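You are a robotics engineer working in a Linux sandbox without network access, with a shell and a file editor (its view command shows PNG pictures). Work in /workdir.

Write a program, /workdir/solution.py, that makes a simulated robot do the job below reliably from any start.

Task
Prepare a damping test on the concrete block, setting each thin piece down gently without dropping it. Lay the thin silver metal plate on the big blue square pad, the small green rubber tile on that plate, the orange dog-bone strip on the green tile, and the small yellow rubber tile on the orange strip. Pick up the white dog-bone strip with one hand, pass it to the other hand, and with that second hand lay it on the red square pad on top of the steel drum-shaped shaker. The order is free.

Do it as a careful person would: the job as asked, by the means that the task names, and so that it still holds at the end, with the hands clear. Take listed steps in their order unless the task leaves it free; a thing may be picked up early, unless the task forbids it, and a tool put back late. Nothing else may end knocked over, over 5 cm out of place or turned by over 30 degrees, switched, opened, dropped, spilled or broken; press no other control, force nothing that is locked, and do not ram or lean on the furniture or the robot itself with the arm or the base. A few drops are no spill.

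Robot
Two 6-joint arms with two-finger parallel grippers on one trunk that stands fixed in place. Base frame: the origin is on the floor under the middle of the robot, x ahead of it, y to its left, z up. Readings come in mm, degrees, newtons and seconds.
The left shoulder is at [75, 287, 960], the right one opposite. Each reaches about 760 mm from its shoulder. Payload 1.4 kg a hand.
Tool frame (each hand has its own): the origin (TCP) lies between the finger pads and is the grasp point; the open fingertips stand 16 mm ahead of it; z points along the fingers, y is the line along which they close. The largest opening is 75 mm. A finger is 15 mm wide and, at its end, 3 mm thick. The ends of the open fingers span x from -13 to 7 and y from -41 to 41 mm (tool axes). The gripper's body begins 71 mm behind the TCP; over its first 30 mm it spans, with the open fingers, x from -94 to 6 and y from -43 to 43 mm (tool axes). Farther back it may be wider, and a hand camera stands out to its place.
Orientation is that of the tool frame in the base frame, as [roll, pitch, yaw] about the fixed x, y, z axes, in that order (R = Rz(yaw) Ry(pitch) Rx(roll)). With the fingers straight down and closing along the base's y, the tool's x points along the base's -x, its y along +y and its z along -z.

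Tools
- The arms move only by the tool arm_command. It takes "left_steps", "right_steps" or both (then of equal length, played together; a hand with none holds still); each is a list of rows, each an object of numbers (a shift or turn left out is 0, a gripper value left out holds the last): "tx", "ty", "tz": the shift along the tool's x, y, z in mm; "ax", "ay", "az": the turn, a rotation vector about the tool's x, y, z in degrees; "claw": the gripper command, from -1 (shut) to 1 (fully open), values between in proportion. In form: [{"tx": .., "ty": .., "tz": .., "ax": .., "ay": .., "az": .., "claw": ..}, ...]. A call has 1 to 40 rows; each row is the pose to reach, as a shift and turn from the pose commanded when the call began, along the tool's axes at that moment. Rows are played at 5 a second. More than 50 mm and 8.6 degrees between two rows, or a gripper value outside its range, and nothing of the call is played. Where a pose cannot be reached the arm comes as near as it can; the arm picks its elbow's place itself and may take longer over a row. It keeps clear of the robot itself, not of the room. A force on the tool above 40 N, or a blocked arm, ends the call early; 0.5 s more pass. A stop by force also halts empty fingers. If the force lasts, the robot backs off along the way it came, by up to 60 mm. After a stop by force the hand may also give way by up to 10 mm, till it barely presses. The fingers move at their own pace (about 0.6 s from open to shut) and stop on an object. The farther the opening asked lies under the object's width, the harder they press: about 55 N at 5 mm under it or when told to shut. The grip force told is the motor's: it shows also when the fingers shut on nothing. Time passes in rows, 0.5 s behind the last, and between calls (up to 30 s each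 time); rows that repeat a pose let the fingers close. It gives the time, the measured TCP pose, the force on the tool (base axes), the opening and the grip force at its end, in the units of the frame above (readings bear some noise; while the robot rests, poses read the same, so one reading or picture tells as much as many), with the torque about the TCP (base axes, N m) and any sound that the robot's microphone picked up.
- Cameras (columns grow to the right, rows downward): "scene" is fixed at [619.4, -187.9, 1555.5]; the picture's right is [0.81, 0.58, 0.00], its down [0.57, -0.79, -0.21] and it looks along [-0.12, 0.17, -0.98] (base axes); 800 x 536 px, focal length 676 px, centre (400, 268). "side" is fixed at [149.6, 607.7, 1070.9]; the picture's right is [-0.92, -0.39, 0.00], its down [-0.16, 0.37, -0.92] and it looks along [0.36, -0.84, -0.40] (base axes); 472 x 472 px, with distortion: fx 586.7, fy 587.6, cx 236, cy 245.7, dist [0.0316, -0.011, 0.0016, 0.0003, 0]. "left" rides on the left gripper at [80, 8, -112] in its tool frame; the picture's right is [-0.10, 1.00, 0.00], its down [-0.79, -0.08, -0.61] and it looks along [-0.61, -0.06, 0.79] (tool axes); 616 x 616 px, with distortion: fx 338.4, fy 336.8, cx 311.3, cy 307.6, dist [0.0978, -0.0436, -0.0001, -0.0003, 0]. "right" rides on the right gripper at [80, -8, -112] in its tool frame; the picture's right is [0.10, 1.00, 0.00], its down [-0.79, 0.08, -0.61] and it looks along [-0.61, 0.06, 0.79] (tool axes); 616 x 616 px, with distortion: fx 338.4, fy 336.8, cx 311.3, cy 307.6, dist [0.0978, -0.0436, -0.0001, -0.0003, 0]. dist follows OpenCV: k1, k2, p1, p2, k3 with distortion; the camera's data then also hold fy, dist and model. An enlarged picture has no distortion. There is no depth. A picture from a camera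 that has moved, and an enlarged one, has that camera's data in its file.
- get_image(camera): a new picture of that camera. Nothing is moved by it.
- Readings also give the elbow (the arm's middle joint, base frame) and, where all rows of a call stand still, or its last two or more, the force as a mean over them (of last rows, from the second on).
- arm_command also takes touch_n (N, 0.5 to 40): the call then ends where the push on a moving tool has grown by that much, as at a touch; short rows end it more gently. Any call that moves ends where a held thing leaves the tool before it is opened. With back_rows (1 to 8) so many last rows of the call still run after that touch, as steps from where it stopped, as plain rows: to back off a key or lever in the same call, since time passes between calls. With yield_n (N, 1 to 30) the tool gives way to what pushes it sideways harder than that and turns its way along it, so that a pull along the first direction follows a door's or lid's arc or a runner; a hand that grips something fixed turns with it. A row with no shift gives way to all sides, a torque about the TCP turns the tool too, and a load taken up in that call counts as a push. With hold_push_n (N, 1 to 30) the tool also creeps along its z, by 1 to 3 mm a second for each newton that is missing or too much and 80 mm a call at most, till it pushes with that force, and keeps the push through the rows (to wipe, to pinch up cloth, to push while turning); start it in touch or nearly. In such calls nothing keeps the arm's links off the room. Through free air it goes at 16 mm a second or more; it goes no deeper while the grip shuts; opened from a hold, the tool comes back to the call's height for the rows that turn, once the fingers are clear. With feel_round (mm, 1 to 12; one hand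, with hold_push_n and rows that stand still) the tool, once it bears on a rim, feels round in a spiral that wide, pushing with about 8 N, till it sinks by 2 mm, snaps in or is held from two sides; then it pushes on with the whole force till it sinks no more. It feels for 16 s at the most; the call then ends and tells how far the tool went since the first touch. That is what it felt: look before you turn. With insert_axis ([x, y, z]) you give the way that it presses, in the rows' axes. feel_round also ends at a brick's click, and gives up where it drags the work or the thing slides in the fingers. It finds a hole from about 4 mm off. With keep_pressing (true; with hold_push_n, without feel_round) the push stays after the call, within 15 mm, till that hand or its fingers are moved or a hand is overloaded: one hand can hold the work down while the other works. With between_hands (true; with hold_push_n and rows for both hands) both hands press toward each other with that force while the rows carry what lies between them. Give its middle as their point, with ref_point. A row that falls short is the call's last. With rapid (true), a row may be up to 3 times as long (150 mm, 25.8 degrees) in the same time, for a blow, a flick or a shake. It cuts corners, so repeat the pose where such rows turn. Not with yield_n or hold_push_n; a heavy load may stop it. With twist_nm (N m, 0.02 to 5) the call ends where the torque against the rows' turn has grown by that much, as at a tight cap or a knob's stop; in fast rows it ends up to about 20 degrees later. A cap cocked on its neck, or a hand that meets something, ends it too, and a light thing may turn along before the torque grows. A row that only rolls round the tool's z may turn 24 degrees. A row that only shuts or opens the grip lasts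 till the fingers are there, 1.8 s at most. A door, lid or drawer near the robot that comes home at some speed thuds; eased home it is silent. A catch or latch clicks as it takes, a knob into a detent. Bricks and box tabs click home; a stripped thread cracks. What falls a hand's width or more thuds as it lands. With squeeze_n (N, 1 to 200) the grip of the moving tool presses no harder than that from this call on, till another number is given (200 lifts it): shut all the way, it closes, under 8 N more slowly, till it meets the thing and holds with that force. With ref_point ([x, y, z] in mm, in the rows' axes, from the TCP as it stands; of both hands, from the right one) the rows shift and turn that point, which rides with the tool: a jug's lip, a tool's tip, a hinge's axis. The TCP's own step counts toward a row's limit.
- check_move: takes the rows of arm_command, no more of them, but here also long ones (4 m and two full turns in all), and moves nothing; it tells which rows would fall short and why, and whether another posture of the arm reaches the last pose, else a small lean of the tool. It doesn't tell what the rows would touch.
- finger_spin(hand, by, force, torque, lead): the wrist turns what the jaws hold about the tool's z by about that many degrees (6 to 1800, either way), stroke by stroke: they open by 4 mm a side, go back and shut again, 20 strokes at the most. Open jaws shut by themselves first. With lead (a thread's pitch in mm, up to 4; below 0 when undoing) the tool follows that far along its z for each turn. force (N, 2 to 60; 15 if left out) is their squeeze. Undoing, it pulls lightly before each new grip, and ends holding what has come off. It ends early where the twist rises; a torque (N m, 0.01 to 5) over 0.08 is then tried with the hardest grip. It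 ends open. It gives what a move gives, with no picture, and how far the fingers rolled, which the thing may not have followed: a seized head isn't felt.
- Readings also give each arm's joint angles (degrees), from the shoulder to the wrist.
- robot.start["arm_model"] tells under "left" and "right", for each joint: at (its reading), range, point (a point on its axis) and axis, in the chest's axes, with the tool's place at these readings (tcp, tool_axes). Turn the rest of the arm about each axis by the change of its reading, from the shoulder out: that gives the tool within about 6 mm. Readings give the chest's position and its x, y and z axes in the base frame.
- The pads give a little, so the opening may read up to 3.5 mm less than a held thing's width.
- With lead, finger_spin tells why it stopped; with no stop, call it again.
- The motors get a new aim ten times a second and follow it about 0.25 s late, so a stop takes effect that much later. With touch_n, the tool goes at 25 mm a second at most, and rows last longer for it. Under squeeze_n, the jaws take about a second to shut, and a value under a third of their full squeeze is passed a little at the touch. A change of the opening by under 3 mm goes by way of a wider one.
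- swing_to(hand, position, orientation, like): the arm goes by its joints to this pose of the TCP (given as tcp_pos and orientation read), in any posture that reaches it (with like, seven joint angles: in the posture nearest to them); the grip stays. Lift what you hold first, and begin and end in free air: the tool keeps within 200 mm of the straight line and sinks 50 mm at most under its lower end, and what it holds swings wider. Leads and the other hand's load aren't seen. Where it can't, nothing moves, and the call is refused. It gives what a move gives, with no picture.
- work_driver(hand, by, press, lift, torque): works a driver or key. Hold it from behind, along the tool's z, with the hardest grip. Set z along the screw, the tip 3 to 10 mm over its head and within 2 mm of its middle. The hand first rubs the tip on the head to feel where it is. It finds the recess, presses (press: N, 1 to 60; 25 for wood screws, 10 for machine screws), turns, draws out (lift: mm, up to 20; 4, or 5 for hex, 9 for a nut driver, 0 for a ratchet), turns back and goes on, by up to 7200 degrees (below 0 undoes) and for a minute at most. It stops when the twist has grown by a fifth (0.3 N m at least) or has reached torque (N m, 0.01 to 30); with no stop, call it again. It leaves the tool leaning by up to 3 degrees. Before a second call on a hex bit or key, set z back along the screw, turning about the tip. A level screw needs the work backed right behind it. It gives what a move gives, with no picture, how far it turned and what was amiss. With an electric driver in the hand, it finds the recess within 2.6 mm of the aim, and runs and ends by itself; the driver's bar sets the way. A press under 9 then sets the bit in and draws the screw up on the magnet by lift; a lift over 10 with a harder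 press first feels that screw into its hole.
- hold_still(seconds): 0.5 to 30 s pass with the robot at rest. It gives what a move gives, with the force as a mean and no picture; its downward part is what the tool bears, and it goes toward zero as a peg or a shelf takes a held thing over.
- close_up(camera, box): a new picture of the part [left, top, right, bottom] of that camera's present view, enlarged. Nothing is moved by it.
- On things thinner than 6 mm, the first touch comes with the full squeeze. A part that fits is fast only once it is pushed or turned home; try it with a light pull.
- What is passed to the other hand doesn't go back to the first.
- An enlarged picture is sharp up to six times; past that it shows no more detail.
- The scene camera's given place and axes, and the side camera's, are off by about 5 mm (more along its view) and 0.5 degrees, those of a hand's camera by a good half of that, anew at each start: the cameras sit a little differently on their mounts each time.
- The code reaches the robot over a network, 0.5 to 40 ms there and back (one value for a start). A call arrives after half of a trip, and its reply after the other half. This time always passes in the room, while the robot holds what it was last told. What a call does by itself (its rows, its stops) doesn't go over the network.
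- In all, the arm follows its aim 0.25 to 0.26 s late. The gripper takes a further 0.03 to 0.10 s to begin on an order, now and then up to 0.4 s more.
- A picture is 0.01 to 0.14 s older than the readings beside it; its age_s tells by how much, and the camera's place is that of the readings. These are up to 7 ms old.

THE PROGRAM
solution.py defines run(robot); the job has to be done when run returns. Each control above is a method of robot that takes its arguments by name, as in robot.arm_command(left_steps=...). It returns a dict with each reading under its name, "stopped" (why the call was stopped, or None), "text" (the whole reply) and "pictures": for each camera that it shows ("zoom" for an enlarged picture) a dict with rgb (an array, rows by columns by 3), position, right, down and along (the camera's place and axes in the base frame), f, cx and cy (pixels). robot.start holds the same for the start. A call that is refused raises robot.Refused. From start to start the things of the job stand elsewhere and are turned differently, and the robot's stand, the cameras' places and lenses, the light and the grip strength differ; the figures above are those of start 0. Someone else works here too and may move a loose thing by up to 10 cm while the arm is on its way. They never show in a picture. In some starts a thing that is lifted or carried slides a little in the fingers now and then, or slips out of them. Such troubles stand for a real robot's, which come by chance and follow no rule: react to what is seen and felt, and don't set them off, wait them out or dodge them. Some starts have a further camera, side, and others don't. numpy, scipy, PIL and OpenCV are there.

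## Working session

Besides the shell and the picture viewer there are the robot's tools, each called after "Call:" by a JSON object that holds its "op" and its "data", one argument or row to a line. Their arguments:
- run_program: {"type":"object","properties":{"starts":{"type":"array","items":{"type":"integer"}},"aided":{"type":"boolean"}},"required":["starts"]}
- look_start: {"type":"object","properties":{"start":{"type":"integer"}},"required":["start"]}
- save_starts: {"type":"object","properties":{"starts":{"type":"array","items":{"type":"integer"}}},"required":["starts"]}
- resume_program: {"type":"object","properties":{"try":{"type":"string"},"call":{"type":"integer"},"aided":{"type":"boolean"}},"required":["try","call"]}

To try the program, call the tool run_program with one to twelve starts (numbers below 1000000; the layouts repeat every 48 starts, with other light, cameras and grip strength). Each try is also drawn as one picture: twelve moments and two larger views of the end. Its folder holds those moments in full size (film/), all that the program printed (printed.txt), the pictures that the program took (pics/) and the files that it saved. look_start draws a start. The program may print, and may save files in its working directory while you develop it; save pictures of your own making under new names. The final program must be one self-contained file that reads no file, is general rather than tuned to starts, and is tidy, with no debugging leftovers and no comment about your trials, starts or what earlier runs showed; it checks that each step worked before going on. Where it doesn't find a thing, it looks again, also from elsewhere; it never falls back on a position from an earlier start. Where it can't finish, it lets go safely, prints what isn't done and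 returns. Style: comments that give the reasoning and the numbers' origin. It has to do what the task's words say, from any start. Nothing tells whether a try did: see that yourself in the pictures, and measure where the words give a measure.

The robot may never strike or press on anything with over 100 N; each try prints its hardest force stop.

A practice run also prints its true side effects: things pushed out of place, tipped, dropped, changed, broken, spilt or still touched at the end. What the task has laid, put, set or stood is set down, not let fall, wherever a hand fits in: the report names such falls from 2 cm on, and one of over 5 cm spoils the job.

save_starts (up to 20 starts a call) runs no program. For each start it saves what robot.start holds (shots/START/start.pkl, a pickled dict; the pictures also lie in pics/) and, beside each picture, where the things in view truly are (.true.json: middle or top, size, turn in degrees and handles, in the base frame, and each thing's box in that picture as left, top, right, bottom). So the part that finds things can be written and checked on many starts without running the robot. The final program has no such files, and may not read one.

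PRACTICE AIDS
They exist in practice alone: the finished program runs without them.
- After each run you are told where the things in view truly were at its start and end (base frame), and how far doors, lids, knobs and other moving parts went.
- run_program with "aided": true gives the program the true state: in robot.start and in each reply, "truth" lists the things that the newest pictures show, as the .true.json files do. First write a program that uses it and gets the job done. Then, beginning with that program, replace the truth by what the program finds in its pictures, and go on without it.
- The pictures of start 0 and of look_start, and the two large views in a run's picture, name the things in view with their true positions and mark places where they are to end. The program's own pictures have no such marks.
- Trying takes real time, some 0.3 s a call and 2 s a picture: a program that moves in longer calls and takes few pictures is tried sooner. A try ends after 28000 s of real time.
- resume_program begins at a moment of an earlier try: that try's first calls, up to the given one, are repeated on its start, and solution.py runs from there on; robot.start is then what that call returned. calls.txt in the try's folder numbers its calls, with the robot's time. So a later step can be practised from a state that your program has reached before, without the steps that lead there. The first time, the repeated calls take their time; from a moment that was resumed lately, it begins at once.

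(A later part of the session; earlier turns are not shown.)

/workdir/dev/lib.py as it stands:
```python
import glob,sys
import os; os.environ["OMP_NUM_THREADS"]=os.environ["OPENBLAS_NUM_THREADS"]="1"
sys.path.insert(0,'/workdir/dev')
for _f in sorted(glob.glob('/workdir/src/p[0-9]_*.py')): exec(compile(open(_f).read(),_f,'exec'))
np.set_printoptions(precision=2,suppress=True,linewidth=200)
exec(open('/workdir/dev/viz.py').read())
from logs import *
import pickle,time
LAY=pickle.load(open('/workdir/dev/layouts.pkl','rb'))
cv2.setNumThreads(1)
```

```bash
cd /workdir; cat src/p7_job.py; echo -------; cat exp/debug.py; echo ------; cat dev/mk.py dev/ov.py dev/replay.py; ls dev runs
```

```text
# ----------------------------------------------------------------------------
# The job
# ----------------------------------------------------------------------------
ORDER = ("white", "plate", "green", "orange", "yellow")  # the white strip first: no stack is in the way yet
# How far from the middle of its goal a piece may lie (mm) and still be well borne up.
LEEWAY = {"white": 28, "plate": 12, "green": 8, "orange": 10, "yellow": 12}
PRESS = 2.5  # mm that a hand is sent beyond a touch; the soft arm makes about 2 N of it


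class Job:
    def __init__(self, robot):
        self.robot = robot
        self.arms = {side: Arm(robot, side) for side in OTHER}
        self.watch = Watch(robot, self.arms)
        self.shunned = {name: set() for name in ORDER}  # grasps that have failed
        self.second_hand = None  # the hand that the white strip has been passed to

    @property
    def world(self):
        return self.watch.world

    def other(self, arm):
        return self.arms[OTHER[arm.side]]

    def placed(self, name):
        pieces, goal = self.world.pieces, GOAL[name]
        if name not in pieces or goal not in pieces or goal in GOAL and not self.placed(goal):
            return False
        offset = pieces[name][:3, 3] - self.world.top(goal)[:3, 3]
        return abs(offset[2]) < 1 and norm(offset[:2]) < LEEWAY[name]

    # Getting about

    def travel(self, arm, tool, pace=38.0):
        opening = max(arm.opening, 37.5 * (arm.claw + 1))
        corners, _ = plan_path(self.world, arm.side, arm.tool(), tool, opening, arm.load_spheres(), other=self.other(arm).spheres())
        arm.follow(corners, pace * (0.7 if arm.load else 1))

    def park(self, arm):
        tool = resting_pose(self.world, arm.side)
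        if norm(arm.miss(tool)[:3]) > 40:
            self.travel(arm, tool)

    def begin(self):
        pictures = self.robot.start["pictures"]
        if not self.watch.survey(View(pictures["scene"], self.watch.gains["scene"])):
            raise Trouble("the shaker was not found")
        for side, arm in self.arms.items():
            self.watch.look(arm, True, View(pictures[side], self.watch.gains[side]))
            arm.anchor()
        self.watch.centre()

    def hunt(self, name):
        raise Trouble(f"the {name} piece was not found")

    # Picking up

    def fetch(self, name):
        for needed in (name, GOAL[name]):
            if needed not in self.world.pieces:
                return self.hunt(needed)
        plan = plan_white(self.world, self.shunned[name]) if name == "white" else plan_move(self.world, name, self.shunned[name])
        if plan is None:
            raise Trouble(f"no hand can take the {name} piece")
        self.pick(self.arms[plan[1]], plan[2])

    def pick(self, arm, grasp):
        name, planned = grasp.name, self.world.pieces[grasp.name]

        def aim(height):
            if name not in self.watch.confirmed:
                raise Trouble(f"the {name} piece is not to be seen")
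            return raised(self.world.pieces[name] @ grasp.tool(), height)

        self.park(self.other(arm))
        arm.claw = grasp.opening / 37.5 - 1
        self.travel(arm, standoff(self.world, arm.side, planned @ grasp.tool(), planned[:3, 3], grasp.opening))
        self.watch.look(arm, seeking=True)
        change = untwist(inv(planned) @ self.world.pieces.get(name, planned))
        if norm(change[:3]) > 10 or abs(change[5]) > 8:
            return  # it has been moved: the next step plans anew
        if norm(arm.miss(aim(30))[:3]) > 40:
            self.travel(arm, aim(40), 25)
            self.watch.look(arm, seeking=True)
        arm.straight(aim(SIZE[name][2] + 6), 14)
        self.watch.look(arm)
        arm.settle(aim(SIZE[name][2] + 5), 2.0)
        thin = grasp.height == 0
        arm.straight(aim(-PRESS * thin), 5, free=not thin)
        self.watch.look(arm)
        arm.grip(0)
        if not arm.holds(grasp.width):
            self.shunned[name].add((arm.side, grasp.heading) + grasp.key())
            raise Trouble(f"the fingers shut to {arm.opening:.0f} mm on the {name} piece")
        arm.load, arm.hold, arm.width, arm.hold_doubt = name, grasp.hold(), grasp.width, play_in_fingers(grasp.hold(), 1)
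        self.watch.forget(name)
        arm.straight(raised(arm.tool(), 30), 8)
        self.watch.look(arm)

    # Laying down

    def choose_lay(self, arm):
        name = arm.load
        lays = ranked_lays(self.world, name, arm.side, arm.hold, arm.width, self.world.top(GOAL[name]))
        if not lays:
            raise Trouble(f"the {name} piece cannot be laid as it is held")
        if name == "orange" and "yellow" in self.world.pieces:
            # The strip overhangs the stack, and must leave room to take the yellow tile and to lay it.
            def outlook(lay):
                plan = plan_move(self.world.changed(orange=lay[1]), "yellow")
                return min(lay[0], 0.7) + min(plan[0], 0.6) if plan else -9
            lays = [max([lay for lay in lays if lay[0] > lays[0][0] - 0.4][:9], key=outlook)]
        return inv(self.world.top(GOAL[name])) @ lays[0][1]

    def lay(self, arm):
        name, goal = arm.load, GOAL[arm.load]
        if goal not in self.world.pieces:
            return self.hunt(goal)
        planned, on_goal = self.world.top(goal), self.choose_lay(arm)

        def aim(height):
            if goal not in self.world.pieces:
                raise Trouble(f"the {goal} piece is not to be seen")
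            return raised(self.world.top(goal) @ on_goal @ inv(arm.hold), height)

        self.park(self.other(arm))
        self.travel(arm, standoff(self.world, arm.side, aim(-10), planned[:3, 3], arm.width, arm.load_spheres(), 28))
        self.watch.look(arm, seeking=True)
        change = untwist(inv(planned) @ self.world.top(goal)) if goal in self.world.pieces else np.full(6, 99)
        if norm(change[:3]) > 10 or abs(change[5]) > 8:
            return
        if norm(arm.miss(aim(20))[:3]) > 35:
            self.travel(arm, aim(28), 25)
            self.watch.look(arm, seeking=True)
        arm.straight(aim(8), 10)
        self.watch.look(arm)
        arm.settle(aim(6), 1.2)
        self.watch.look(arm)
        arm.straight(aim(-1.5), 2.5, free=False)
        self.watch.look(arm)
        self.release(arm)

    def release(self, arm):
        name, place = arm.load, arm.tool() @ arm.hold
        arm.load = None
        arm.grip(arm.width + 10)
        self.watch.put(name, flat(*place[:2, 3], self.world.top(GOAL[name])[2, 3], yaw_of(place)), lying(3))
        arm.straight(raised(arm.tool(), 40), 8)
        self.watch.look(arm, seeking=True)

    # The handover

    def hand_over(self, giver):
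        taker = self.other(giver)
        plan = plan_handover(self.world, giver.side, giver.hold, giver.width, second_grasps(self.world, taker.side))
        if plan is None:
            raise Trouble("the white strip cannot be passed as it is held")
        _, place, grasp = plan
        self.travel(giver, place @ inv(giver.hold))
        self.watch.look(giver, seeking=True)
        self.watch.put("white", giver.tool() @ giver.hold, spread(4, 4, 4, 2, 2, 3))

        def aim(back):
            return self.world.pieces["white"] @ grasp.tool() @ pose((0, 0, 3 - back))

        try:
            taker.claw = 44 / 37.5 - 1
            self.travel(taker, raised(aim(BACK_OFF), 10))
            self.watch.look(taker, seeking=True)
            taker.straight(aim(18), 10)
            self.watch.look(taker)
            taker.settle(aim(16))
            taker.straight(aim(0), 6)
            self.watch.look(taker)
            taker.settle(aim(0))
            taker.grip(0)
            if not taker.holds(grasp.width):
                raise Trouble("the second hand missed the white strip")
            hold = inv(taker.tool()) @ self.world.pieces["white"]
        finally:
            self.watch.forget("white")
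        giver.load = None
        taker.load, taker.hold, taker.width, taker.hold_doubt = "white", hold, grasp.width, play_in_fingers(hold, 1.5)
        self.second_hand = taker.side
        giver.grip(giver.width + 16)
        giver.straight(giver.tool() @ pose((0, 0, -BACK_OFF)), 12)
        self.park(giver)
        self.watch.look(taker, seeking=True)

    # The whole

    def undone(self):
        return [name for name in ORDER if not self.placed(name)]

    def step(self):
        holder = next((arm for arm in self.arms.values() if arm.load), None)
        if holder is None:
            self.fetch(self.undone()[0])
        elif holder.load == "white" and holder.side != self.second_hand:
            self.hand_over(holder)
        else:
            self.lay(holder)

    def work(self):
        self.begin()
        for _ in range(16):
            if not self.undone():
                break
            self.step()
        for arm in self.arms.values():
            self.park(arm)


def run(robot):
    Job(robot).work()
-------
import pickle,time,traceback
np.set_printoptions(precision=1,suppress=True,linewidth=250)
def draw(view,items,hulls=(),scale=1,gamma=1):
    im=np.clip(view.rgb,0,255).astype(np.uint8).copy()
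    own=[i.hulls() for i in items]
    for k,it in enumerate(items):
        it=copy.copy(it); P,T,W=it.edges(view,list(hulls)+[h for j,hs in enumerate(own) if j!=k for h in hs])
        if len(P)<1: continue
        t,c=find_edges(view,it.name,P,T,W,max(1,1.5*np.median(view.pixel_size(P))))
        for p,tt,cc,px in zip(P,t,c,view.pixel_size(P)):
            u=view.pixels(p); ok=cc>.3 and abs(tt)<2.2*np.hypot(.5*px,.25)
            cv2.circle(im,tuple((u*16).round().astype(int)),16,(0,255,255) if ok else (255,0,255),-1,cv2.LINE_AA,4)
    return im
class Dbg: n=0; calls=0; f=None; last=None; t=0; step=''; truth=None; log=[]; job=None
def L(*a):
    if Dbg.f is None: Dbg.f=open('trace.txt','w')
    print(f'[{Dbg.calls:3d} {Dbg.t:5.1f}]',*a,file=Dbg.f,flush=True)
class Spy:
    def __init__(s,r): s.r=r; s.start=r.start; s.Refused=r.Refused
    def __getattr__(s,k):
        f=getattr(s.r,k)
        def g(**kw):
            Dbg.calls+=1; r=f(**kw); Dbg.t=r.get('time',Dbg.t); Dbg.truth=r.get('truth',Dbg.truth); Dbg.reply=r
            if r.get('stopped') or 'sound' in r.get('text','').lower() or 'thud' in r.get('text',''): L('  !!',k,r.get('stopped'),[l for l in r['text'].split('\n') if 'sound' in l.lower() or 'thud' in l])
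            if k=='get_image':
                p=dict(r['pictures'][kw['camera']]); p['rgb']=None; Dbg.pic=p
            return r
        return g
_fit=fit
def fit(view,items,covariance,fixed=(),riding=(),*a,**k):
    Dbg.last=(fixed,riding); return _fit(view,items,covariance,fixed,riding,*a,**k)
_update=Watch.update
def update(self,view,covariance,arm=None,seeking=False):
    t0=time.process_time(); before=arm.tool() if arm else None; P0=dict(self.world.pieces); h0=arm.hold if arm and arm.load else None
    if arm: Dbg.log.append(pickle.dumps(dict(n=Dbg.n,call=Dbg.calls,camera=view.camera,cov=covariance,seeking=seeking,side=arm.side,pic=getattr(Dbg,'pic',None),watch={k:v for k,v in vars(self).items() if k not in('robot','arms','world')},world=(self.world.bench,self.world.pieces),arms={s:{k:v for k,v in vars(a).items() if k!='robot'} for s,a in self.arms.items()})))
    items=_update(self,view,covariance,arm,seeking)
    hulls=[solid_hull(s,1) for s in self.world.rig]+[h for o in self.arms.values() if o is not arm for h in o.hulls()]+(hand_hulls(arm.tool(),arm.opening) if arm else [])
    im=draw(view,items,hulls); cv2.putText(im,f'{Dbg.n} {Dbg.step}',(4,im.shape[0]-8),0,.7,(255,255,0),2); cv2.imwrite(f'o{Dbg.n:03d}.jpg',im[...,::-1],[1,88])
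    s=f'look{Dbg.n}{"S" if seeking else " "} {arm.side[0] if arm else "-"} '+' '.join(f'{"*" if i.held else ""}{i.name[:2]}{i.support:.1f}/{i.seen:.1f}' for i in items if i.seen>.1)
    if arm: s+=f' tip{apply(arm.tool(),TIP)} d{untwist(inv(before@pose(TIP))@arm.tool()@pose(TIP))}'
    for n,M in self.world.pieces.items():
        d=untwist(inv(P0[n])@M) if n in P0 else None
        if d is None or norm(d)>2.5: s+=f' {n[:2]}->{M[:3,3]}'+('' if d is None else f'{d}')
    s+=''.join(f' LOST {n}' for n in P0 if n not in self.world.pieces)
    if h0 is not None:
        M=arm.tool()@arm.hold; s+=f' dhold{untwist(inv(h0)@arm.hold)}'
        if GOAL[arm.load] in self.world.pieces: s+=f' off{M[:3,3]-self.world.top(GOAL[arm.load])[:3,3]} lev{np.degrees(M[2,:2])}'
    L(s,'%.1fs'%(time.process_time()-t0)); Dbg.n+=1
    return items
Watch.update=update
_follow=Arm.follow
def follow(self,corners,pace,free=True):
    _follow(self,corners,pace,free); m=self.miss(from_coordinates(corners[-1])); r=Dbg.reply
    L(f'  move {self.side[0]} len{path_length(corners).sum():.0f} miss{from_coordinates(corners[-1])[:3,:3]@m[:3]}{m[3:]} F{np.array(r[self.side+"_ft_force"])} w{self.opening:.1f}')
Arm.follow=follow
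_grip=Arm.grip
def grip(self,opening,**k):
    t=self.tool(); _grip(self,opening,**k); L(f'  grip {self.side[0]} {opening} -> {self.opening} {Dbg.reply[self.side+"_grasp_force"]}N moved{self.tool()[:3,3]-t[:3,3]}')
Arm.grip=grip
_pp=plan_path
def plan_path(*a,**k):
    t0=time.process_time(); r=_pp(*a,**k); L(f'  path least{r[1]:.0f} {time.process_time()-t0:.1f}s'); return r
def wrapjob(name):
    f=getattr(Job,name)
    def g(self,*a,**k):
        old=Dbg.step; Dbg.step=name+' '+' '.join(x if isinstance(x,str) else x.name if isinstance(x,Grasp) else (x.load or '') if isinstance(x,Arm) else '' for x in a)
        L('==',Dbg.step,*[x.side for x in a if isinstance(x,Arm)],*[{k:v for k,v in vars(x).items() if k in('heading','along','tilt','lean','skew')} for x in a if isinstance(x,Grasp)])
        try: return f(self,*a,**k)
        except Trouble as e: L('TROUBLE',e); raise
        finally: Dbg.step=old
    setattr(Job,name,g)
for _n in('pick','lay','hand_over','hunt','release','recover','give_up','put_away'):
    if hasattr(Job,_n): wrapjob(_n)
_run=run
def run(robot):
    try: _run(Spy(robot))
    except Exception: L(traceback.format_exc()); print(traceback.format_exc()[-500:])
    finally: pickle.dump(Dbg.log,open('looks.pkl','wb')); print('calls',Dbg.calls,'looks',Dbg.n,'cpu %.0f'%time.process_time())
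------
import sys,glob,pickle,numpy as np
parts=[open(f).read() for f in sorted(glob.glob('/workdir/src/p[0-9]_*.py'))]
s=''.join(parts)
for f in sys.argv[1:]:
    t=open(f).read()
    if 'LAY' in t:
        L=pickle.load(open('/workdir/dev/layouts.pkl','rb'))
        s+='\nLAY=[(np.array(b),{n:np.array(m) for n,m in p.items()}) for b,p in '+repr([(b.round(5).tolist(),{n:m.round(5).tolist() for n,m in p.items()}) for b,p in L])+']\n'
    s+='\n'+t
open('/workdir/solution.py','w').write(s)
import sys,cv2,glob; sys.path.insert(0,'/workdir/dev')
from logs import sheet
# usage: ov.py COLS HEIGHT CROP(0/1) run:n,n,n ...
ims=[];tags=[]
for a in sys.argv[4:]:
    r,ns=a.split(':'); d=sorted(glob.glob(f'/workdir/runs/*{r}'))[-1]
    for n in ns.split(','):
        for k in (range(int(n.split('-')[0]),int(n.split('-')[1])+1) if '-' in n else [int(n)]):
            im=cv2.imread(f'{d}/o{k:03d}.jpg')[...,::-1]
            if sys.argv[3]=='1' and im.shape[0]==616: im=im[30:410,118:498]
            ims.append(im); tags.append(f'{r}:{k}')
sheet(ims,int(sys.argv[1]),int(sys.argv[2]),tags=tags)
from lib import *
import json
class Rob: pass
def looks(run):
    d=sorted(glob.glob(f'/workdir/runs/*{run}'))[-1]; out={}
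    pics={}
    for f in sorted(glob.glob(d+'/pics/*.json')):
        if 'true' in f: continue
        p=json.load(open(f)); pics[(os.path.basename(f)[4:-5],tuple(np.round(p['position'],1)))]=(f,p)
    for b in pickle.load(open(d+'/looks.pkl','rb')):
        e=pickle.loads(b); e['dir']=d
        if e['pic'] is None or e['call']<3: f=d+f'/pics/000_{e["side"]}.json'; p=json.load(open(f))
        else: f,p=pics[(e['side'],tuple(np.round(e['pic']['position'],1)))]
        e['file']=f.replace('.json','.png'); e['p']=p; out[e['n']]=e
    return out
def restore(e):
    arms={}
    for s,v in e['arms'].items():
        a=Arm.__new__(Arm); a.__dict__.update(copy.deepcopy(v)); arms[s]=a
    w=Watch.__new__(Watch); w.__dict__.update(copy.deepcopy(e['watch'])); w.arms=arms; w.world=World(*e['world'])
    p=dict(e['p']); p['rgb']=cv2.imread(e['file'])[...,::-1]
    v=View(p,w.gains[e['side']]); v.camera=e['camera']
    return w,arms[e['side']],v
dev:
colstat.py
feas.py
feas2.py
feas3.py
geo.py
layouts.pkl
lib.py
logs.py
mini.py
mk.py
mont.py
ov.py
replay.py
summ.py
t_dims.py
t_err.py
t_fing.py
t_fing2.py
t_hand.py
t_scene.py
t_watch.py
tr.py
viz.py

runs:
004_start0
005_start0
006_start0
007_start0
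007_start12
007_start3
007_start7
008_start1
008_start3
009_start3
010_start3
```

```bash
cd /workdir; cut -c1-230 runs/008_start1/trace.txt | head -150
```

```text
[  0   0.0] look0S - re1.0/1.0 bl1.0/1.0 gr1.0/1.0 ye0.8/1.0 or1.0/1.0 wh1.0/1.0 pl0.8/1.0 bo0.9/0.4 bl->[411.  -28.1 550. ] gr->[392.5 114.2 550. ] ye->[486.6  82.8 572. ] or->[621.8 153.  550. ] wh->[552.5 201.2 550. ] pl->[ 440
[  0   0.0] look1S l bl1.0/1.0 gr1.0/1.0 ye1.0/1.0 or1.0/1.0 wh1.0/1.0 pl1.0/1.0 bo0.6/0.5 tip[ 280.4  172.4 1009.3] d[-0.9  2.7 -3.3  1.6 -0.2 -2.3] 1.2s
[  1   9.2] look2S r bl1.0/1.0 ye0.7/1.0 or1.0/0.1 pl0.9/1.0 bo0.9/0.4 tip[ 272.8 -440.1 1003.6] d[-4.   4.4 -0.1 -1.4 -1.1  1.7] 0.7s
[  2  10.6] == pick  white left {'heading': 0, 'along': -47, 'tilt': np.float64(15.0), 'lean': 0, 'skew': 0}
[  2  10.6]   path least99 0.0s
[  3  13.7]   move r len81 miss[ 0.7 -0.8  1.2][-0.2 -0.7 -0.1] F[ 3.5 -1.8  2. ] w75.4
[  3  13.7]   path least55 0.0s
[  4  18.3]   move l len458 miss[-0.1  1.7 -0.1][-0.2  0.1 -0. ] F[-4.3  0.9  3.2] w37.0
[  5  18.3] look3S l ye0.9/0.5 or0.9/0.2 wh1.0/1.0 bo0.9/0.1 tip[497.8 202.5 602. ] d[ 2.6  2.2  2.2  0.  -0.4  0. ] 1.0s
[  6  21.1]   move l len40 miss[-0.9 -1.1 -0.3][ 0.2 -0.1  0.2] F[-3.7  1.4  3. ] w37.0
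[  7  21.1] look4  l ye0.9/0.2 or1.0/0.1 wh1.0/1.0 tip[499.7 200.3 561.8] d[-1.1  3.1 -0.   0.1  0.  -0.3] 0.3s
[  8  22.5]   move l len2 miss[-0.9  0.7  0. ][0.1 0.2 0.1] F[-2.8  1.4  2.6] w37.0
[  9  24.2]   move l len14 miss[-0.1 -0.1  2.2][-0.1  0.   0.1] F[-4.9  1.1  5.2] w37.0
[ 10  24.2] look5  l ye0.6/0.2 or1.0/0.1 wh1.0/1.0 tip[499.6 198.4 549.8] d[-0.2  0.  -0.2 -0.1  0.  -0. ] 0.3s
[ 11  26.1]   grip l 0 -> 22.7 51.7N moved[ 0.9 -0.   0.3]
[ 12  28.0]   move l len30 miss[-3.3  1.4 -1.4][-0.1  0.5  0. ] F[ 4.9 -1.5 -4.4] w22.7
[ 13  28.0] look6  l ye0.9/0.4 bo1.0/0.1 *wh0.9/0.7 tip[495.5 199.6 577.4] d[ 1.4  0.2  0.2 -0.1  0.2  0. ] dhold[-3.3  0.4  0.7 -0.2 -1.6  0.4] off[ -77.1  268.1 -328.6] lev[0.8 0.1] 0.3s
[ 13  28.0] == hand_over white left
[ 13  28.0]   path least27 0.5s
[ 14  35.9]   move l len492 miss[-0.8 -0.7 -0.9][-0.   0.1  0.2] F[-3.9  2.4  2.5] w22.7
[ 15  35.9] look7S l bl0.9/0.4 gr0.8/0.3 ye0.9/1.0 or1.0/0.2 pl1.0/0.7 bo1.0/0.3 *wh0.8/0.7 tip[454.4 163.9 625.9] d[ 1.6 -0.7 -2.4 -0.1  0.1  0. ] dhold[-0.4 -0.1  0.2  0.5 -0.  -0.1] off[-190.9  190.1 -280.8] lev[-0.2  0.4] 0.6s
[ 15  35.9]   path least32 0.0s
[ 16  41.7]   move r len549 miss[-1.7 -0.3 -1. ][-0.   0.2  0.3] F[-0.1 -0.9  3.8] w44.2
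[ 17  41.7] look8S r gr0.9/1.0 ye0.6/0.6 or0.7/0.1 wh0.9/0.9 bo0.5/0.1 tip[391.   39.  650.1] d[ 5.2 -9.4 -0.5  0.6  0.9 -0.6] ye->[549.1 145.3 550. ][ 61.2  67.3 -22.   -0.   -0.    7.8] wh->[426.6 117.9 623.8][ 5.6 -1.  -1.4 -1.
[ 18  44.9]   move r len32 miss[ 0.3  0.3 -0. ][ 0.   0.1 -0.2] F[-0.3 -1.   2.4] w44.2
[ 19  44.9] look9  r bl1.0/0.3 gr0.9/1.0 ye0.0/0.6 or0.7/0.1 wh0.4/0.9 bo0.4/0.1 tip[394.5  62.3 628.7] d[ 0.7  0.5 -0.3  0.1  0.3 -0. ] 0.3s
[ 20  46.3]   move r len2 miss[-0.4 -1.3 -1.3][-0.1  0.3  0.3] F[-1.6 -0.7  3.6] w44.2
[ 21  47.2]   move r len2 miss[ 0.6 -0.1 -0.1][ 0.2  0.  -0.3] F[ 0.4 -0.5 -4.2] w44.2
[ 22  48.7]   move r len16 miss[0.7 0.1 0.5][ 0.2 -0.1  0. ] F[-0.4 -1.8  2.7] w44.2
[ 23  48.7] look10  r bl1.0/0.2 gr0.9/1.0 ye0.0/0.6 or0.1/0.1 wh0.5/0.6 bo0.4/0.1 tip[402.8  76.1 621.1] d[-0.2  0.5 -0.5  0.1 -0.1 -0.1] 0.3s
[ 24  50.0]   move r len4 miss[ 0.4  0.3 -0.1][-0.  -0.   0.3] F[-0.9 -1.1  3.3] w44.2
[ 25  51.2]   grip r 0 -> 22.9 52.3N moved[ 1.  -0.3  0.2]
[ 26  52.5]   grip l 40 -> 40.0 0.2N moved[-2.   0.5  0.6]
[ 27  54.4]   move l len45 miss[-0.3 -0.5 -1.3][ 0.3 -0.1 -0.1] F[ 2.  -1.3 -1.8] w40.0
[ 27  54.4]   path least37 0.0s
[ 28  60.9]   move l len562 miss[-0.3 -0.6  2.7][-0.3 -0.5 -0.2] F[-1.3 -0.4 -3.3] w40.0
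[ 29  60.9] look11S r bl1.0/0.2 gr0.9/1.0 or0.0/0.3 bo0.3/0.1 *wh0.5/0.7 tip[404.   78.1 619.6] d[ 0.3  0.8  0.  -0.   0.  -0. ] LOST yellow dhold[-0.  0.  0. -0. -0.  0.] off[-194.9  187.6 -283.3] lev[-2.  -1.1] 2.3s
[ 29  60.9] == lay white right
[ 29  60.9]   path least29 1.1s
[ 30  72.0]   move r len593 miss[-1.9 -0.8 -3.4][-0.   0.8 -0.1] F[-7.1 -3.7 -0.3] w23.1
[ 31  72.0] look12S r re1.0/0.8 *wh0.5/0.6 tip[568.9 -80.1 935.1] d[-1.7  7.4 -4.8 -0.6 -0.4 -0.1] dhold[-0.7  0.1 -0.7 -0.5 -2.5 -0. ] off[-9.5  7.2 29.5] lev[ 2.9 -0.6] 0.9s
[ 32  74.6]   move r len27 miss[-0.1  0.4 -0.9][-0.1  0.4 -0. ] F[-1.5 -0.2  2.5] w23.1
[ 33  74.6] look13  r re0.9/0.8 *wh0.7/0.7 tip[577.9 -87.3 910.1] d[ 0.3 -0.6  0.2 -0.1  0.2  0. ] dhold[-1.2 -0.1  3.   0.8  2.6  0. ] off[0.6 0.5 9.4] lev[-2.1  0.7] 0.4s
[ 34  76.1]   move r len9 miss[-1.8 -0.6 -3.1][-0.1  0.1 -0.1] F[-2.4  0.9 -0.1] w23.1
[ 35  77.0]   move r len4 miss[-1.6  0.  -1.6][ 0.2  0.5 -0.1] F[-4.  -1.7 -0.1] w23.1
[ 36  78.0]   move r len2 miss[0.6 0.1 0.9][ 0.1 -0.3 -0.1] F[ 0.4 -0.6  0.1] w23.1
[ 37  78.0] look14  r re0.9/0.7 *wh0.7/0.7 tip[577.  -87.3 908.9] d[ 0.4  0.  -0.   0.   0.  -0. ] dhold[ 0.7 -0.   0.5  0.1  0.8  0. ] off[-0.8 -0.1  7.3] lev[-1.1  0.2] 0.4s
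[ 38  80.1]   move r len8 miss[ 0.2 -0.1  3.1][-0.2 -0.3 -0. ] F[-4.4 -1.4  1. ] w23.1
[ 39  80.1] look15  r re0.9/0.6 *wh0.8/0.7 tip[577.6 -87.4 904.4] d[-0.4 -0.  -0.  -0.  -0.1  0. ] dhold[ 0.5 -0.   0.   0.1  0.1  0. ] off[-0.6 -0.2  2.2] lev[-0.5 -0. ] 0.4s
[ 39  80.1] == release white right
[ 40  82.1]   grip r 34 -> 34.0 0.1N moved[0.4 0.5 0.7]
[ 41  84.5]   move r len40 miss[-1.  -0.4 -3.3][-0.1  0.5 -0. ] F[-0.3  0.1 -2.7] w34.0
[ 42  84.5] look16S r re0.9/0.8 wh0.9/1.0 tip[576.7 -87.2 941.1] d[ 0.3  0.1  0.5  0.1 -0.   0.1] 1.2s
[ 42  84.5] == pick  plate right {'heading': 180, 'along': 0, 'tilt': np.float64(30.0), 'lean': 0, 'skew': 0}
[ 42  84.5]   path least26 0.9s
[ 43  92.2]   move r len527 miss[0.9 1.2 1.2][-0.2  0.  -0. ] F[-2.3 -2.8  4.2] w43.0
[ 44  92.2] look17S r bl1.0/0.7 pl0.9/1.0 bo1.0/0.3 tip[ 408.2 -136.9  593.6] d[-5.6 -3.6  0.3  0.3 -0.7  0.1] 1.0s
[ 44  92.2]   path least22 0.0s
[ 45  94.7]   move r len40 miss[ 0.6  0.6 -0.2][-0.2 -0.1  0.1] F[-2.4 -2.   3.9] w43.0
[ 46  94.7] look18S r bl0.9/0.7 pl1.0/1.0 bo1.0/0.3 tip[ 436.8 -108.3  588.2] d[ 0.4 -0.6  1.6  0.2 -0.2  0.2] 1.1s
[ 47  97.4]   move r len30 miss[1.8 0.9 1.8][-0.1 -0.4  0.1] F[-1.8 -2.3  2.7] w43.0
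[ 48  97.4] look19  r bl0.9/0.7 pl0.8/1.0 bo1.0/0.2 tip[ 436.1 -107.7  559.3] d[ 0.5 -0.3 -0.1  0.1 -0.  -0. ] 0.4s
[ 49  98.9]   move r len2 miss[0.7 0.1 0.6][ 0.   0.2 -0.2] F[-2.7 -1.4  4.8] w43.0
[ 50 100.4]   move r len10 miss[0.9 1.8 4.1][ 0.1 -0.  -0. ] F[-5.3 -2.  10. ] w42.9
[ 51 100.4] look20  r bl0.8/0.6 pl0.8/1.0 bo1.0/0.2 tip[ 436.3 -106.5  551.6] d[-0.   0.2 -0.2  0.  -0.1 -0. ] 0.3s
[ 52 101.9]   grip r 0 -> 28.8 51.9N moved[4.8 2.  1.1]
[ 53 103.8]   move r len30 miss[-2.6 -1.9 -3.8][ 0.3  0.4 -0.2] F[ 1.7  1.3 -5.6] w28.8
[ 54 103.8] look21  r bl0.9/0.7 bo1.0/0.3 *pl0.8/0.8 tip[ 437.9 -106.3  578.2] d[ 1.1 -0.1  0.2  0.   0.1 -0. ] dhold[-0.5 -0.4 -2.  -0.1 -1.6  0.3] off[ 33.  -75.2   6.3] lev[ 1.  -0.2] 0.5s
[ 54 103.8] == lay plate right
[ 54 103.8]   path least17 0.3s
[ 55 108.8]   move r len292 miss[-1.3 -0.4 -2. ][ 0.   0.4 -0.1] F[-3.9 -2.2  3.4] w28.8
[ 56 108.8] look22S r bl0.8/0.8 gr1.0/1.0 or0.2/0.2 bo0.8/0.2 *pl1.0/0.8 tip[405.6 -37.1 599.9] d[ 0.5 -2.1 -0.3  0.4  0.1  0.2] gr->[390.7 113.6 550. ][-1.2  2.6  0.   0.   0.   0.3] dhold[ 1.7  0.1  0.2 -0.5  0.8  0.1] off[-2.8 
[ 57 111.3]   move r len21 miss[ 0.1 -0.8 -0.7][-0.1 -0.1  0.2] F[-0.8 -1.1  2.2] w28.8
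[ 58 111.3] look23  r bl0.8/0.7 gr1.0/1.0 or0.0/0.1 bo1.0/0.2 *pl0.9/0.8 tip[407.9 -34.8 578.7] d[ 0.5 -0.   0.1 -0.   0.  -0. ] dhold[ 0.1  0.  -0.1 -0.   0.2 -0.1] off[-0.4 -1.4  6.9] lev[-0.3 -0.1] 0.3s
[ 59 112.5]   move r len2 miss[-0.6 -1.7 -1.5][-0.1  0.1 -0. ] F[-2.1 -1.8  2.4] w28.8
[ 60 113.5]   move r len2 miss[-1.1 -0.1 -0.8][-0.1  0.1 -0. ] F[-0.5 -0.9 -2.4] w28.8
[ 61 114.4]   move r len1 miss[-0.4 -1.2 -0.6][ 0.   0.2 -0. ] F[-0.6 -0.6 -2.4] w28.8
[ 62 115.3]   move r len1 miss[-0.6  0.9 -0.2][-0.2 -0.1 -0. ] F[ 0.7  1.1 -3.3] w28.8
[ 63 115.3] look24  r bl0.8/0.8 gr1.0/1.0 or0.0/0.1 bo0.9/0.2 *pl0.9/0.8 tip[407.1 -33.2 576.8] d[ 0.9 -0.   0.1  0.   0.1 -0. ] dhold[-0.  0.  0.  0. -0. -0.] off[-1.2  0.2  5. ] lev[-0.  -0.1] 0.5s
[ 64 117.4]   move r len7 miss[ 1.1 -0.7  1.7][-0.  -0.2  0.2] F[-2.4 -2.7  3.9] w28.8
[ 65 117.4] look25  r bl0.8/0.8 gr1.0/1.0 or0.6/0.1 bo0.8/0.2 *pl0.9/0.8 tip[408.7 -32.6 572.5] d[-0.8  1.6 -0.1 -0.1 -0.2 -0.2] dhold[-0.  -0.  -0.1  0.   0.  -0. ] off[0.3 1.  0.7] lev[-0.4 -0. ] 0.4s
[ 65 117.4] == release plate right
[ 66 119.4]   grip r 40 -> 39.7 0.0N moved[0.1 0.8 0.4]
[ 67 121.7]   move r len40 miss[-1.  -0.6 -0.9][-0.1 -0.  -0.1] F[ 0.9  0.7 -2.4] w39.7
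[ 68 121.7] look26S r bl0.9/1.0 gr1.0/1.0 or0.3/0.4 pl0.9/1.0 bo0.7/0.2 tip[407.6 -32.9 611.9] d[ 0.2 -0.3  0.   0.  -0.   0. ] 1.9s
[ 68 121.7] == pick  green right {'heading': 0, 'along': 0, 'tilt': np.float64(15.0), 'lean': 0, 'skew': 0}
[ 68 121.7]   path least34 0.0s
[ 69 126.1]   move r len147 miss[ 0.3 -0.3  2. ][ 0.2 -0.  -0.1] F[-6.8 -9.2  5.4] w56.7
[ 70 126.1] look27S r bl1.0/0.3 gr1.0/1.0 pl0.7/0.2 tip[387.5 110.  607.3] d[ 0.2 -1.1  3.7  0.1  0.  -0. ] 1.2s
[ 71 128.9]   move r len31 miss[1.9 1.5 2.7][-0.2 -0.3  0.1] F[-5.2 -5.6  3.7] w56.7
[ 72 128.9] look28  r bl1.0/0.2 gr1.0/1.0 tip[387.4 111.7 578.2] d[ 0.7  1.5  0.3  0.   0.  -0.2] 0.4s
[ 73 130.3]   move r len4 miss[0.6 0.9 1.4][-0.  -0.2  0.1] F[ 2.1  1.4 -0.9] w56.7
[ 74 132.4]   move r len22 miss[-1.9  0.6 -0.1][-0.1  0.  -0.1] F[-8.  -9.7  6.9] w56.7
[ 75 132.4] look29  r bl0.9/0.1 gr1.0/1.0 tip[385.7 109.5 554. ] d[-0.3 -1.2 -0.   0.  -0.1  0.1] 0.4s
[ 76 134.5]   grip r 0 -> 43.0 51.4N moved[0.8 0.  0.3]
[ 77 136.4]   move r len30 miss[-0.8 -1.6 -4.6][-0. -0.  0.] F[ 4.4  3.7 -3.6] w43.0
[ 78 136.4] look30  r bl0.9/0.3 *gr1.0/0.7 tip[385.  107.6 578.8] d[0.9 0.1 0.6 0.  0.1 0. ] dhold[ 0.7  0.   0.2  0.3  0.7 -0.3] off[-22.6 139.8   3.1] lev[-0.5  0.3] 0.4s
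[ 78 136.4] == lay green right
[ 78 136.4]   path least28 0.5s
[ 79 142.2]   move r len351 miss[-0.7 -0.7 -1.4][0.  0.4 0.1] F[-4.8 -3.9  3.2] w43.0
[ 80 142.2] look31S r bl0.9/0.7 or0.7/0.4 pl0.8/0.7 bo0.7/0.2 *gr1.0/0.7 tip[407.9 -31.  608.1] d[-3.4  1.3 -2.9 -0.1 -0.2  0. ] dhold[ 0.1  0.1 -0.   0.2 -0.1  0.1] off[-0.   2.1 32.3] lev[0.1 0.2] 1.3s
[ 81 145.1]   move r len24 miss[ 0.7  0.7 -1. ][ 0.  -0.1  0.2] F[-3.1 -2.6  2.7] w43.0
[ 82 145.1] look32  r bl0.8/0.7 or0.4/0.4 pl0.7/0.3 bo0.7/0.2 *gr1.0/0.7 tip[408.5 -33.5 582.8] d[ 0.6 -0.7 -0.2  0.   0.1  0.1] dhold[-0.2 -0.  -0.1 -0.  -0.8 -0.1] off[ 0.5 -0.7  7. ] lev[ 0.8 -0. ] 0.5s
[ 83 146.5]   move r len4 miss[-2.1  0.1 -0.8][-0.1  0.2 -0.1] F[-3.  -1.6  2.8] w43.0
[ 84 147.5]   move r len2 miss[ 0.4 -0.1  0.6][0.  0.  0.1] F[-1.2 -1.3 -1. ] w43.0
[ 85 147.5] look33  r bl0.8/0.7 or0.4/0.4 pl0.8/0.3 bo0.7/0.2 *gr0.9/0.7 tip[408.2 -33.8 581.8] d[ 1.  -0.6  0.5  0.   0.1  0.1] dhold[-0.1 -0.  -0.  -0.1 -0.4 -0. ] off[ 0.1 -1.1  5.8] lev[ 0.4 -0.1] 0.5s
[ 86 149.7]   move r len7 miss[-0.8 -0.3  1.3][-0.2  0.1 -0.2] F[-3.9 -2.9  4.3] w43.0
[ 87 149.7] look34  r bl0.8/0.7 or0.3/0.3 pl0.8/0.3 bo0.6/0.2 *gr1.0/0.7 tip[408.1 -33.2 576.4] d[-0.8 -0.6 -0.3  0.1 -0.1  0. ] dhold[ 0.2  0.   0.1 -0.   0.9  0.1] off[ 0.1 -0.4  0.5] lev[-0.8  0. ] 0.4s
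[ 87 149.7] == release green right
[ 88 152.2]   grip r 54 -> 54.2 0.0N moved[0.6 0.1 0.3]
[ 89 154.5]   move r len40 miss[1.6 0.4 0.7][-0.  -0.1  0. ] F[ 2.9  0.8 -3.6] w54.2
[ 90 154.5] look35S r bl0.9/0.8 or0.7/0.4 pl0.6/0.3 gr1.0/1.0 bo0.6/0.3 tip[409.9 -32.9 617.2] d[ 0.4  0.3  0.3 -0.   0.  -0. ] 1.3s
[ 90 154.5] == pick  orange left {'heading': 180, 'along': -47, 'tilt': np.float64(20.0), 'lean': 0, 'skew': 0}
[ 90 154.5]   path least27 0.5s
[ 91 161.9]   move r len531 miss[-0.7 -0.9 -2.9][ 0.1  0.1 -0. ] F[-3.7  1.6 -2.3] w54.2
[ 91 161.9]   path least35 0.0s
[ 92 167.0]   move l len517 miss[-0.5 -0.8  0.6][0.1 0.1 0.2] F[-12.3   4.2   4.8] w36.9
[ 93 167.0] look36S l or1.0/1.0 bo0.9/0.2 tip[567.  158.4 590. ] d[ 2.4  1.8 -0.8 -0.2  0.5  0. ] 1.0s
[ 94 169.6]   move l len28 miss[2.3 1.  0.3][-0.1 -0.4 -0.1] F[-4.   1.7  2.7] w36.9
[ 95 169.6] look37  l or0.9/1.0 bo0.8/0.2 tip[570.7 157.3 561.7] d[ 1.3 -1.7  0.   0.   0.2  0.2] 0.5s
[ 96 171.9]   move l len14 miss[-1.4  0.   4.8][ 0.1  0.7 -0. ] F[-8.4  2.4  7.1] w36.9
[ 97 171.9] look38  l or0.9/1.0 bo0.9/0.1 tip[568.2 157.6 552.4] d[-0.2 -0.6 -0.3  0.  -0.   0.1] 0.5s
[ 98 173.6]   grip l 0 -> 22.8 51.7N moved[1.3 0.4 0.3]
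[ 99 175.5]   move l len30 miss[-8.   2.7 -6.6][-0.2  1.2  0.1] F[ 1.7 -0.7 -2.7] w22.8
[100 175.5] look39  l bo0.9/0.1 *or0.9/0.7 tip[561.2 161.1 575.7] d[0. 0. 0. 0. 0. 0.] dhold[-0.9  0.1 -1.2  0.1  0.2 -0.1] off[200.6 185.9 -15. ] lev[ 1.4 -0.4] 0.4s
[100 175.5] == lay orange left
[100 175.5]   path least22 0.4s
[101 182.6]   move l len469 miss[-0.3  0.7 -1.3][-0.1  0.2 -0.1] F[-4.6  3.7  3.3] w22.8
[102 182.6] look40S l bl1.0/0.7 pl0.9/0.3 gr0.8/0.5 bo0.7/0.3 *or0.4/0.7 tip[372.6   7.2 631.4] d[ 1.   1.7  0.8 -0.2  0.1 -0.2] dhold[-0.  0. -0.  0. -0. -0.] off[ 0.6  2.1 41.6] lev[ 0.3 -0.1] 1.2s
[103 185.8]   move l len34 miss[-1.   0.5 -0.6][ 0.1  0.5 -0. ] F[-1.8  3.5  2.7] w22.8
[104 185.8] look41  l bl1.0/0.6 bo0.7/0.2 *or0.7/0.7 tip[370.6   7.2 596. ] d[ 0.7  0.6  0.1 -0.   0.  -0. ] dhold[ 0.7 -0.1  0.6 -0.2  0.3  0.1] off[-2.   2.5  6.6] lev[ 0.4 -0.1] 0.5s
[105 187.2]   move l len3 miss[ 0.6  0.1 -0.7][-0.1  0.1 -0.1] F[-3.1  3.1  3.6] w22.8
[106 187.2] look42  l bl1.0/0.6 bo0.7/0.2 *or0.7/0.7 tip[372.8   5.2 594. ] d[ 0.2 -0.2  0.  -0.  -0.  -0. ] dhold[ 0.3 -0.   0.2 -0.1 -0.1 -0. ] off[-0.   0.8  5. ] lev[ 0.2 -0.2] 0.5s
[107 189.4]   move l len7 miss[1.1 0.3 3.4][-0.1 -0.1 -0.1] F[-3.8  3.9  4.7] w22.8
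[108 189.4] look43  l bl1.0/0.6 bo0.8/0.1 *or0.7/0.7 tip[373.3   4.7 590.2] d[ 0.2 -0.7 -0.   0.  -0.   0.1] dhold[ 0.3  0.1  0.3 -0.1  0.1 -0.1] off[0.2 0.4 1.8] lev[-0.1 -0.2] 0.4s
[108 189.4] == release orange left
[109 191.4]   grip l 34 -> 34.1 0.0N moved[ 0.3 -0.7  0.9]
[110 193.8]   move l len40 miss[ 0.8 -0.4 -0.6][ 0.  -0.2  0.1] F[ 2.4 -2.2 -3.7] w34.1
[111 193.8] look44S l bl0.9/0.8 pl0.9/0.3 gr0.9/0.7 or0.8/1.0 ye0.8/1.0 bo0.9/0.2 tip[374.3   3.8 629.5] d[ 0.2 -0.1  0.5 -0.   0.   0. ] ye->[487.   79.6 572. ] 2.2s
[111 193.8] == pick  yellow right {'heading': 270, 'along': -7, 'tilt': np.float64(50.0), 'lean': 0, 'skew': 0}
[111 193.8]   path least36 0.0s
[112 201.2]   move l len530 miss[-1.9 -1.  -2.5][0.1 0.5 0. ] F[-4.2 -2.6 -4. ] w34.1
[112 201.2]   path least34 0.0s
[113 207.0]   move r len610 miss[-0.   1.2  1.1][-0.1  0.2  0.1] F[-3.4 -7.2  5.3] w57.1
[114 207.0] look45S r bl1.0/0.2 pl0.8/0.1 gr0.9/0.4 or1.0/0.1 ye0.6/1.0 bo0.6/0.3 tip[447.2  82.4 613.4] d[ 2.   1.5  2.8 -0.1  0.  -0.4] 1.5s
[115 210.1]   move r len33 miss[-0.1  0.9  1.2][-0.2 -0.1  0. ] F[-4.9 -4.2  3.7] w57.1
[116 210.1] look46  r bl1.0/0.2 ye0.5/1.0 bo0.4/0.3 tip[474.6  82.9 598.8] d[ 1.   2.2 -1.1 -0.1 -0.  -0.2] 0.5s
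[117 211.5]   move r len4 miss[-0.4  2.6  0.6][-0.2 -0.1 -0. ] F[-3.8 -3.1  2.7] w57.1
[118 212.4]   move r len3 miss[1.  0.4 1.1][-0.1 -0.1  0.1] F[ 4.6  8.1 -6.9] w57.1
[119 214.5]   move r len22 miss[0.8 2.  3.1][-0.3 -0.3  0.3] F[-2.7 -4.   3.9] w57.1
```

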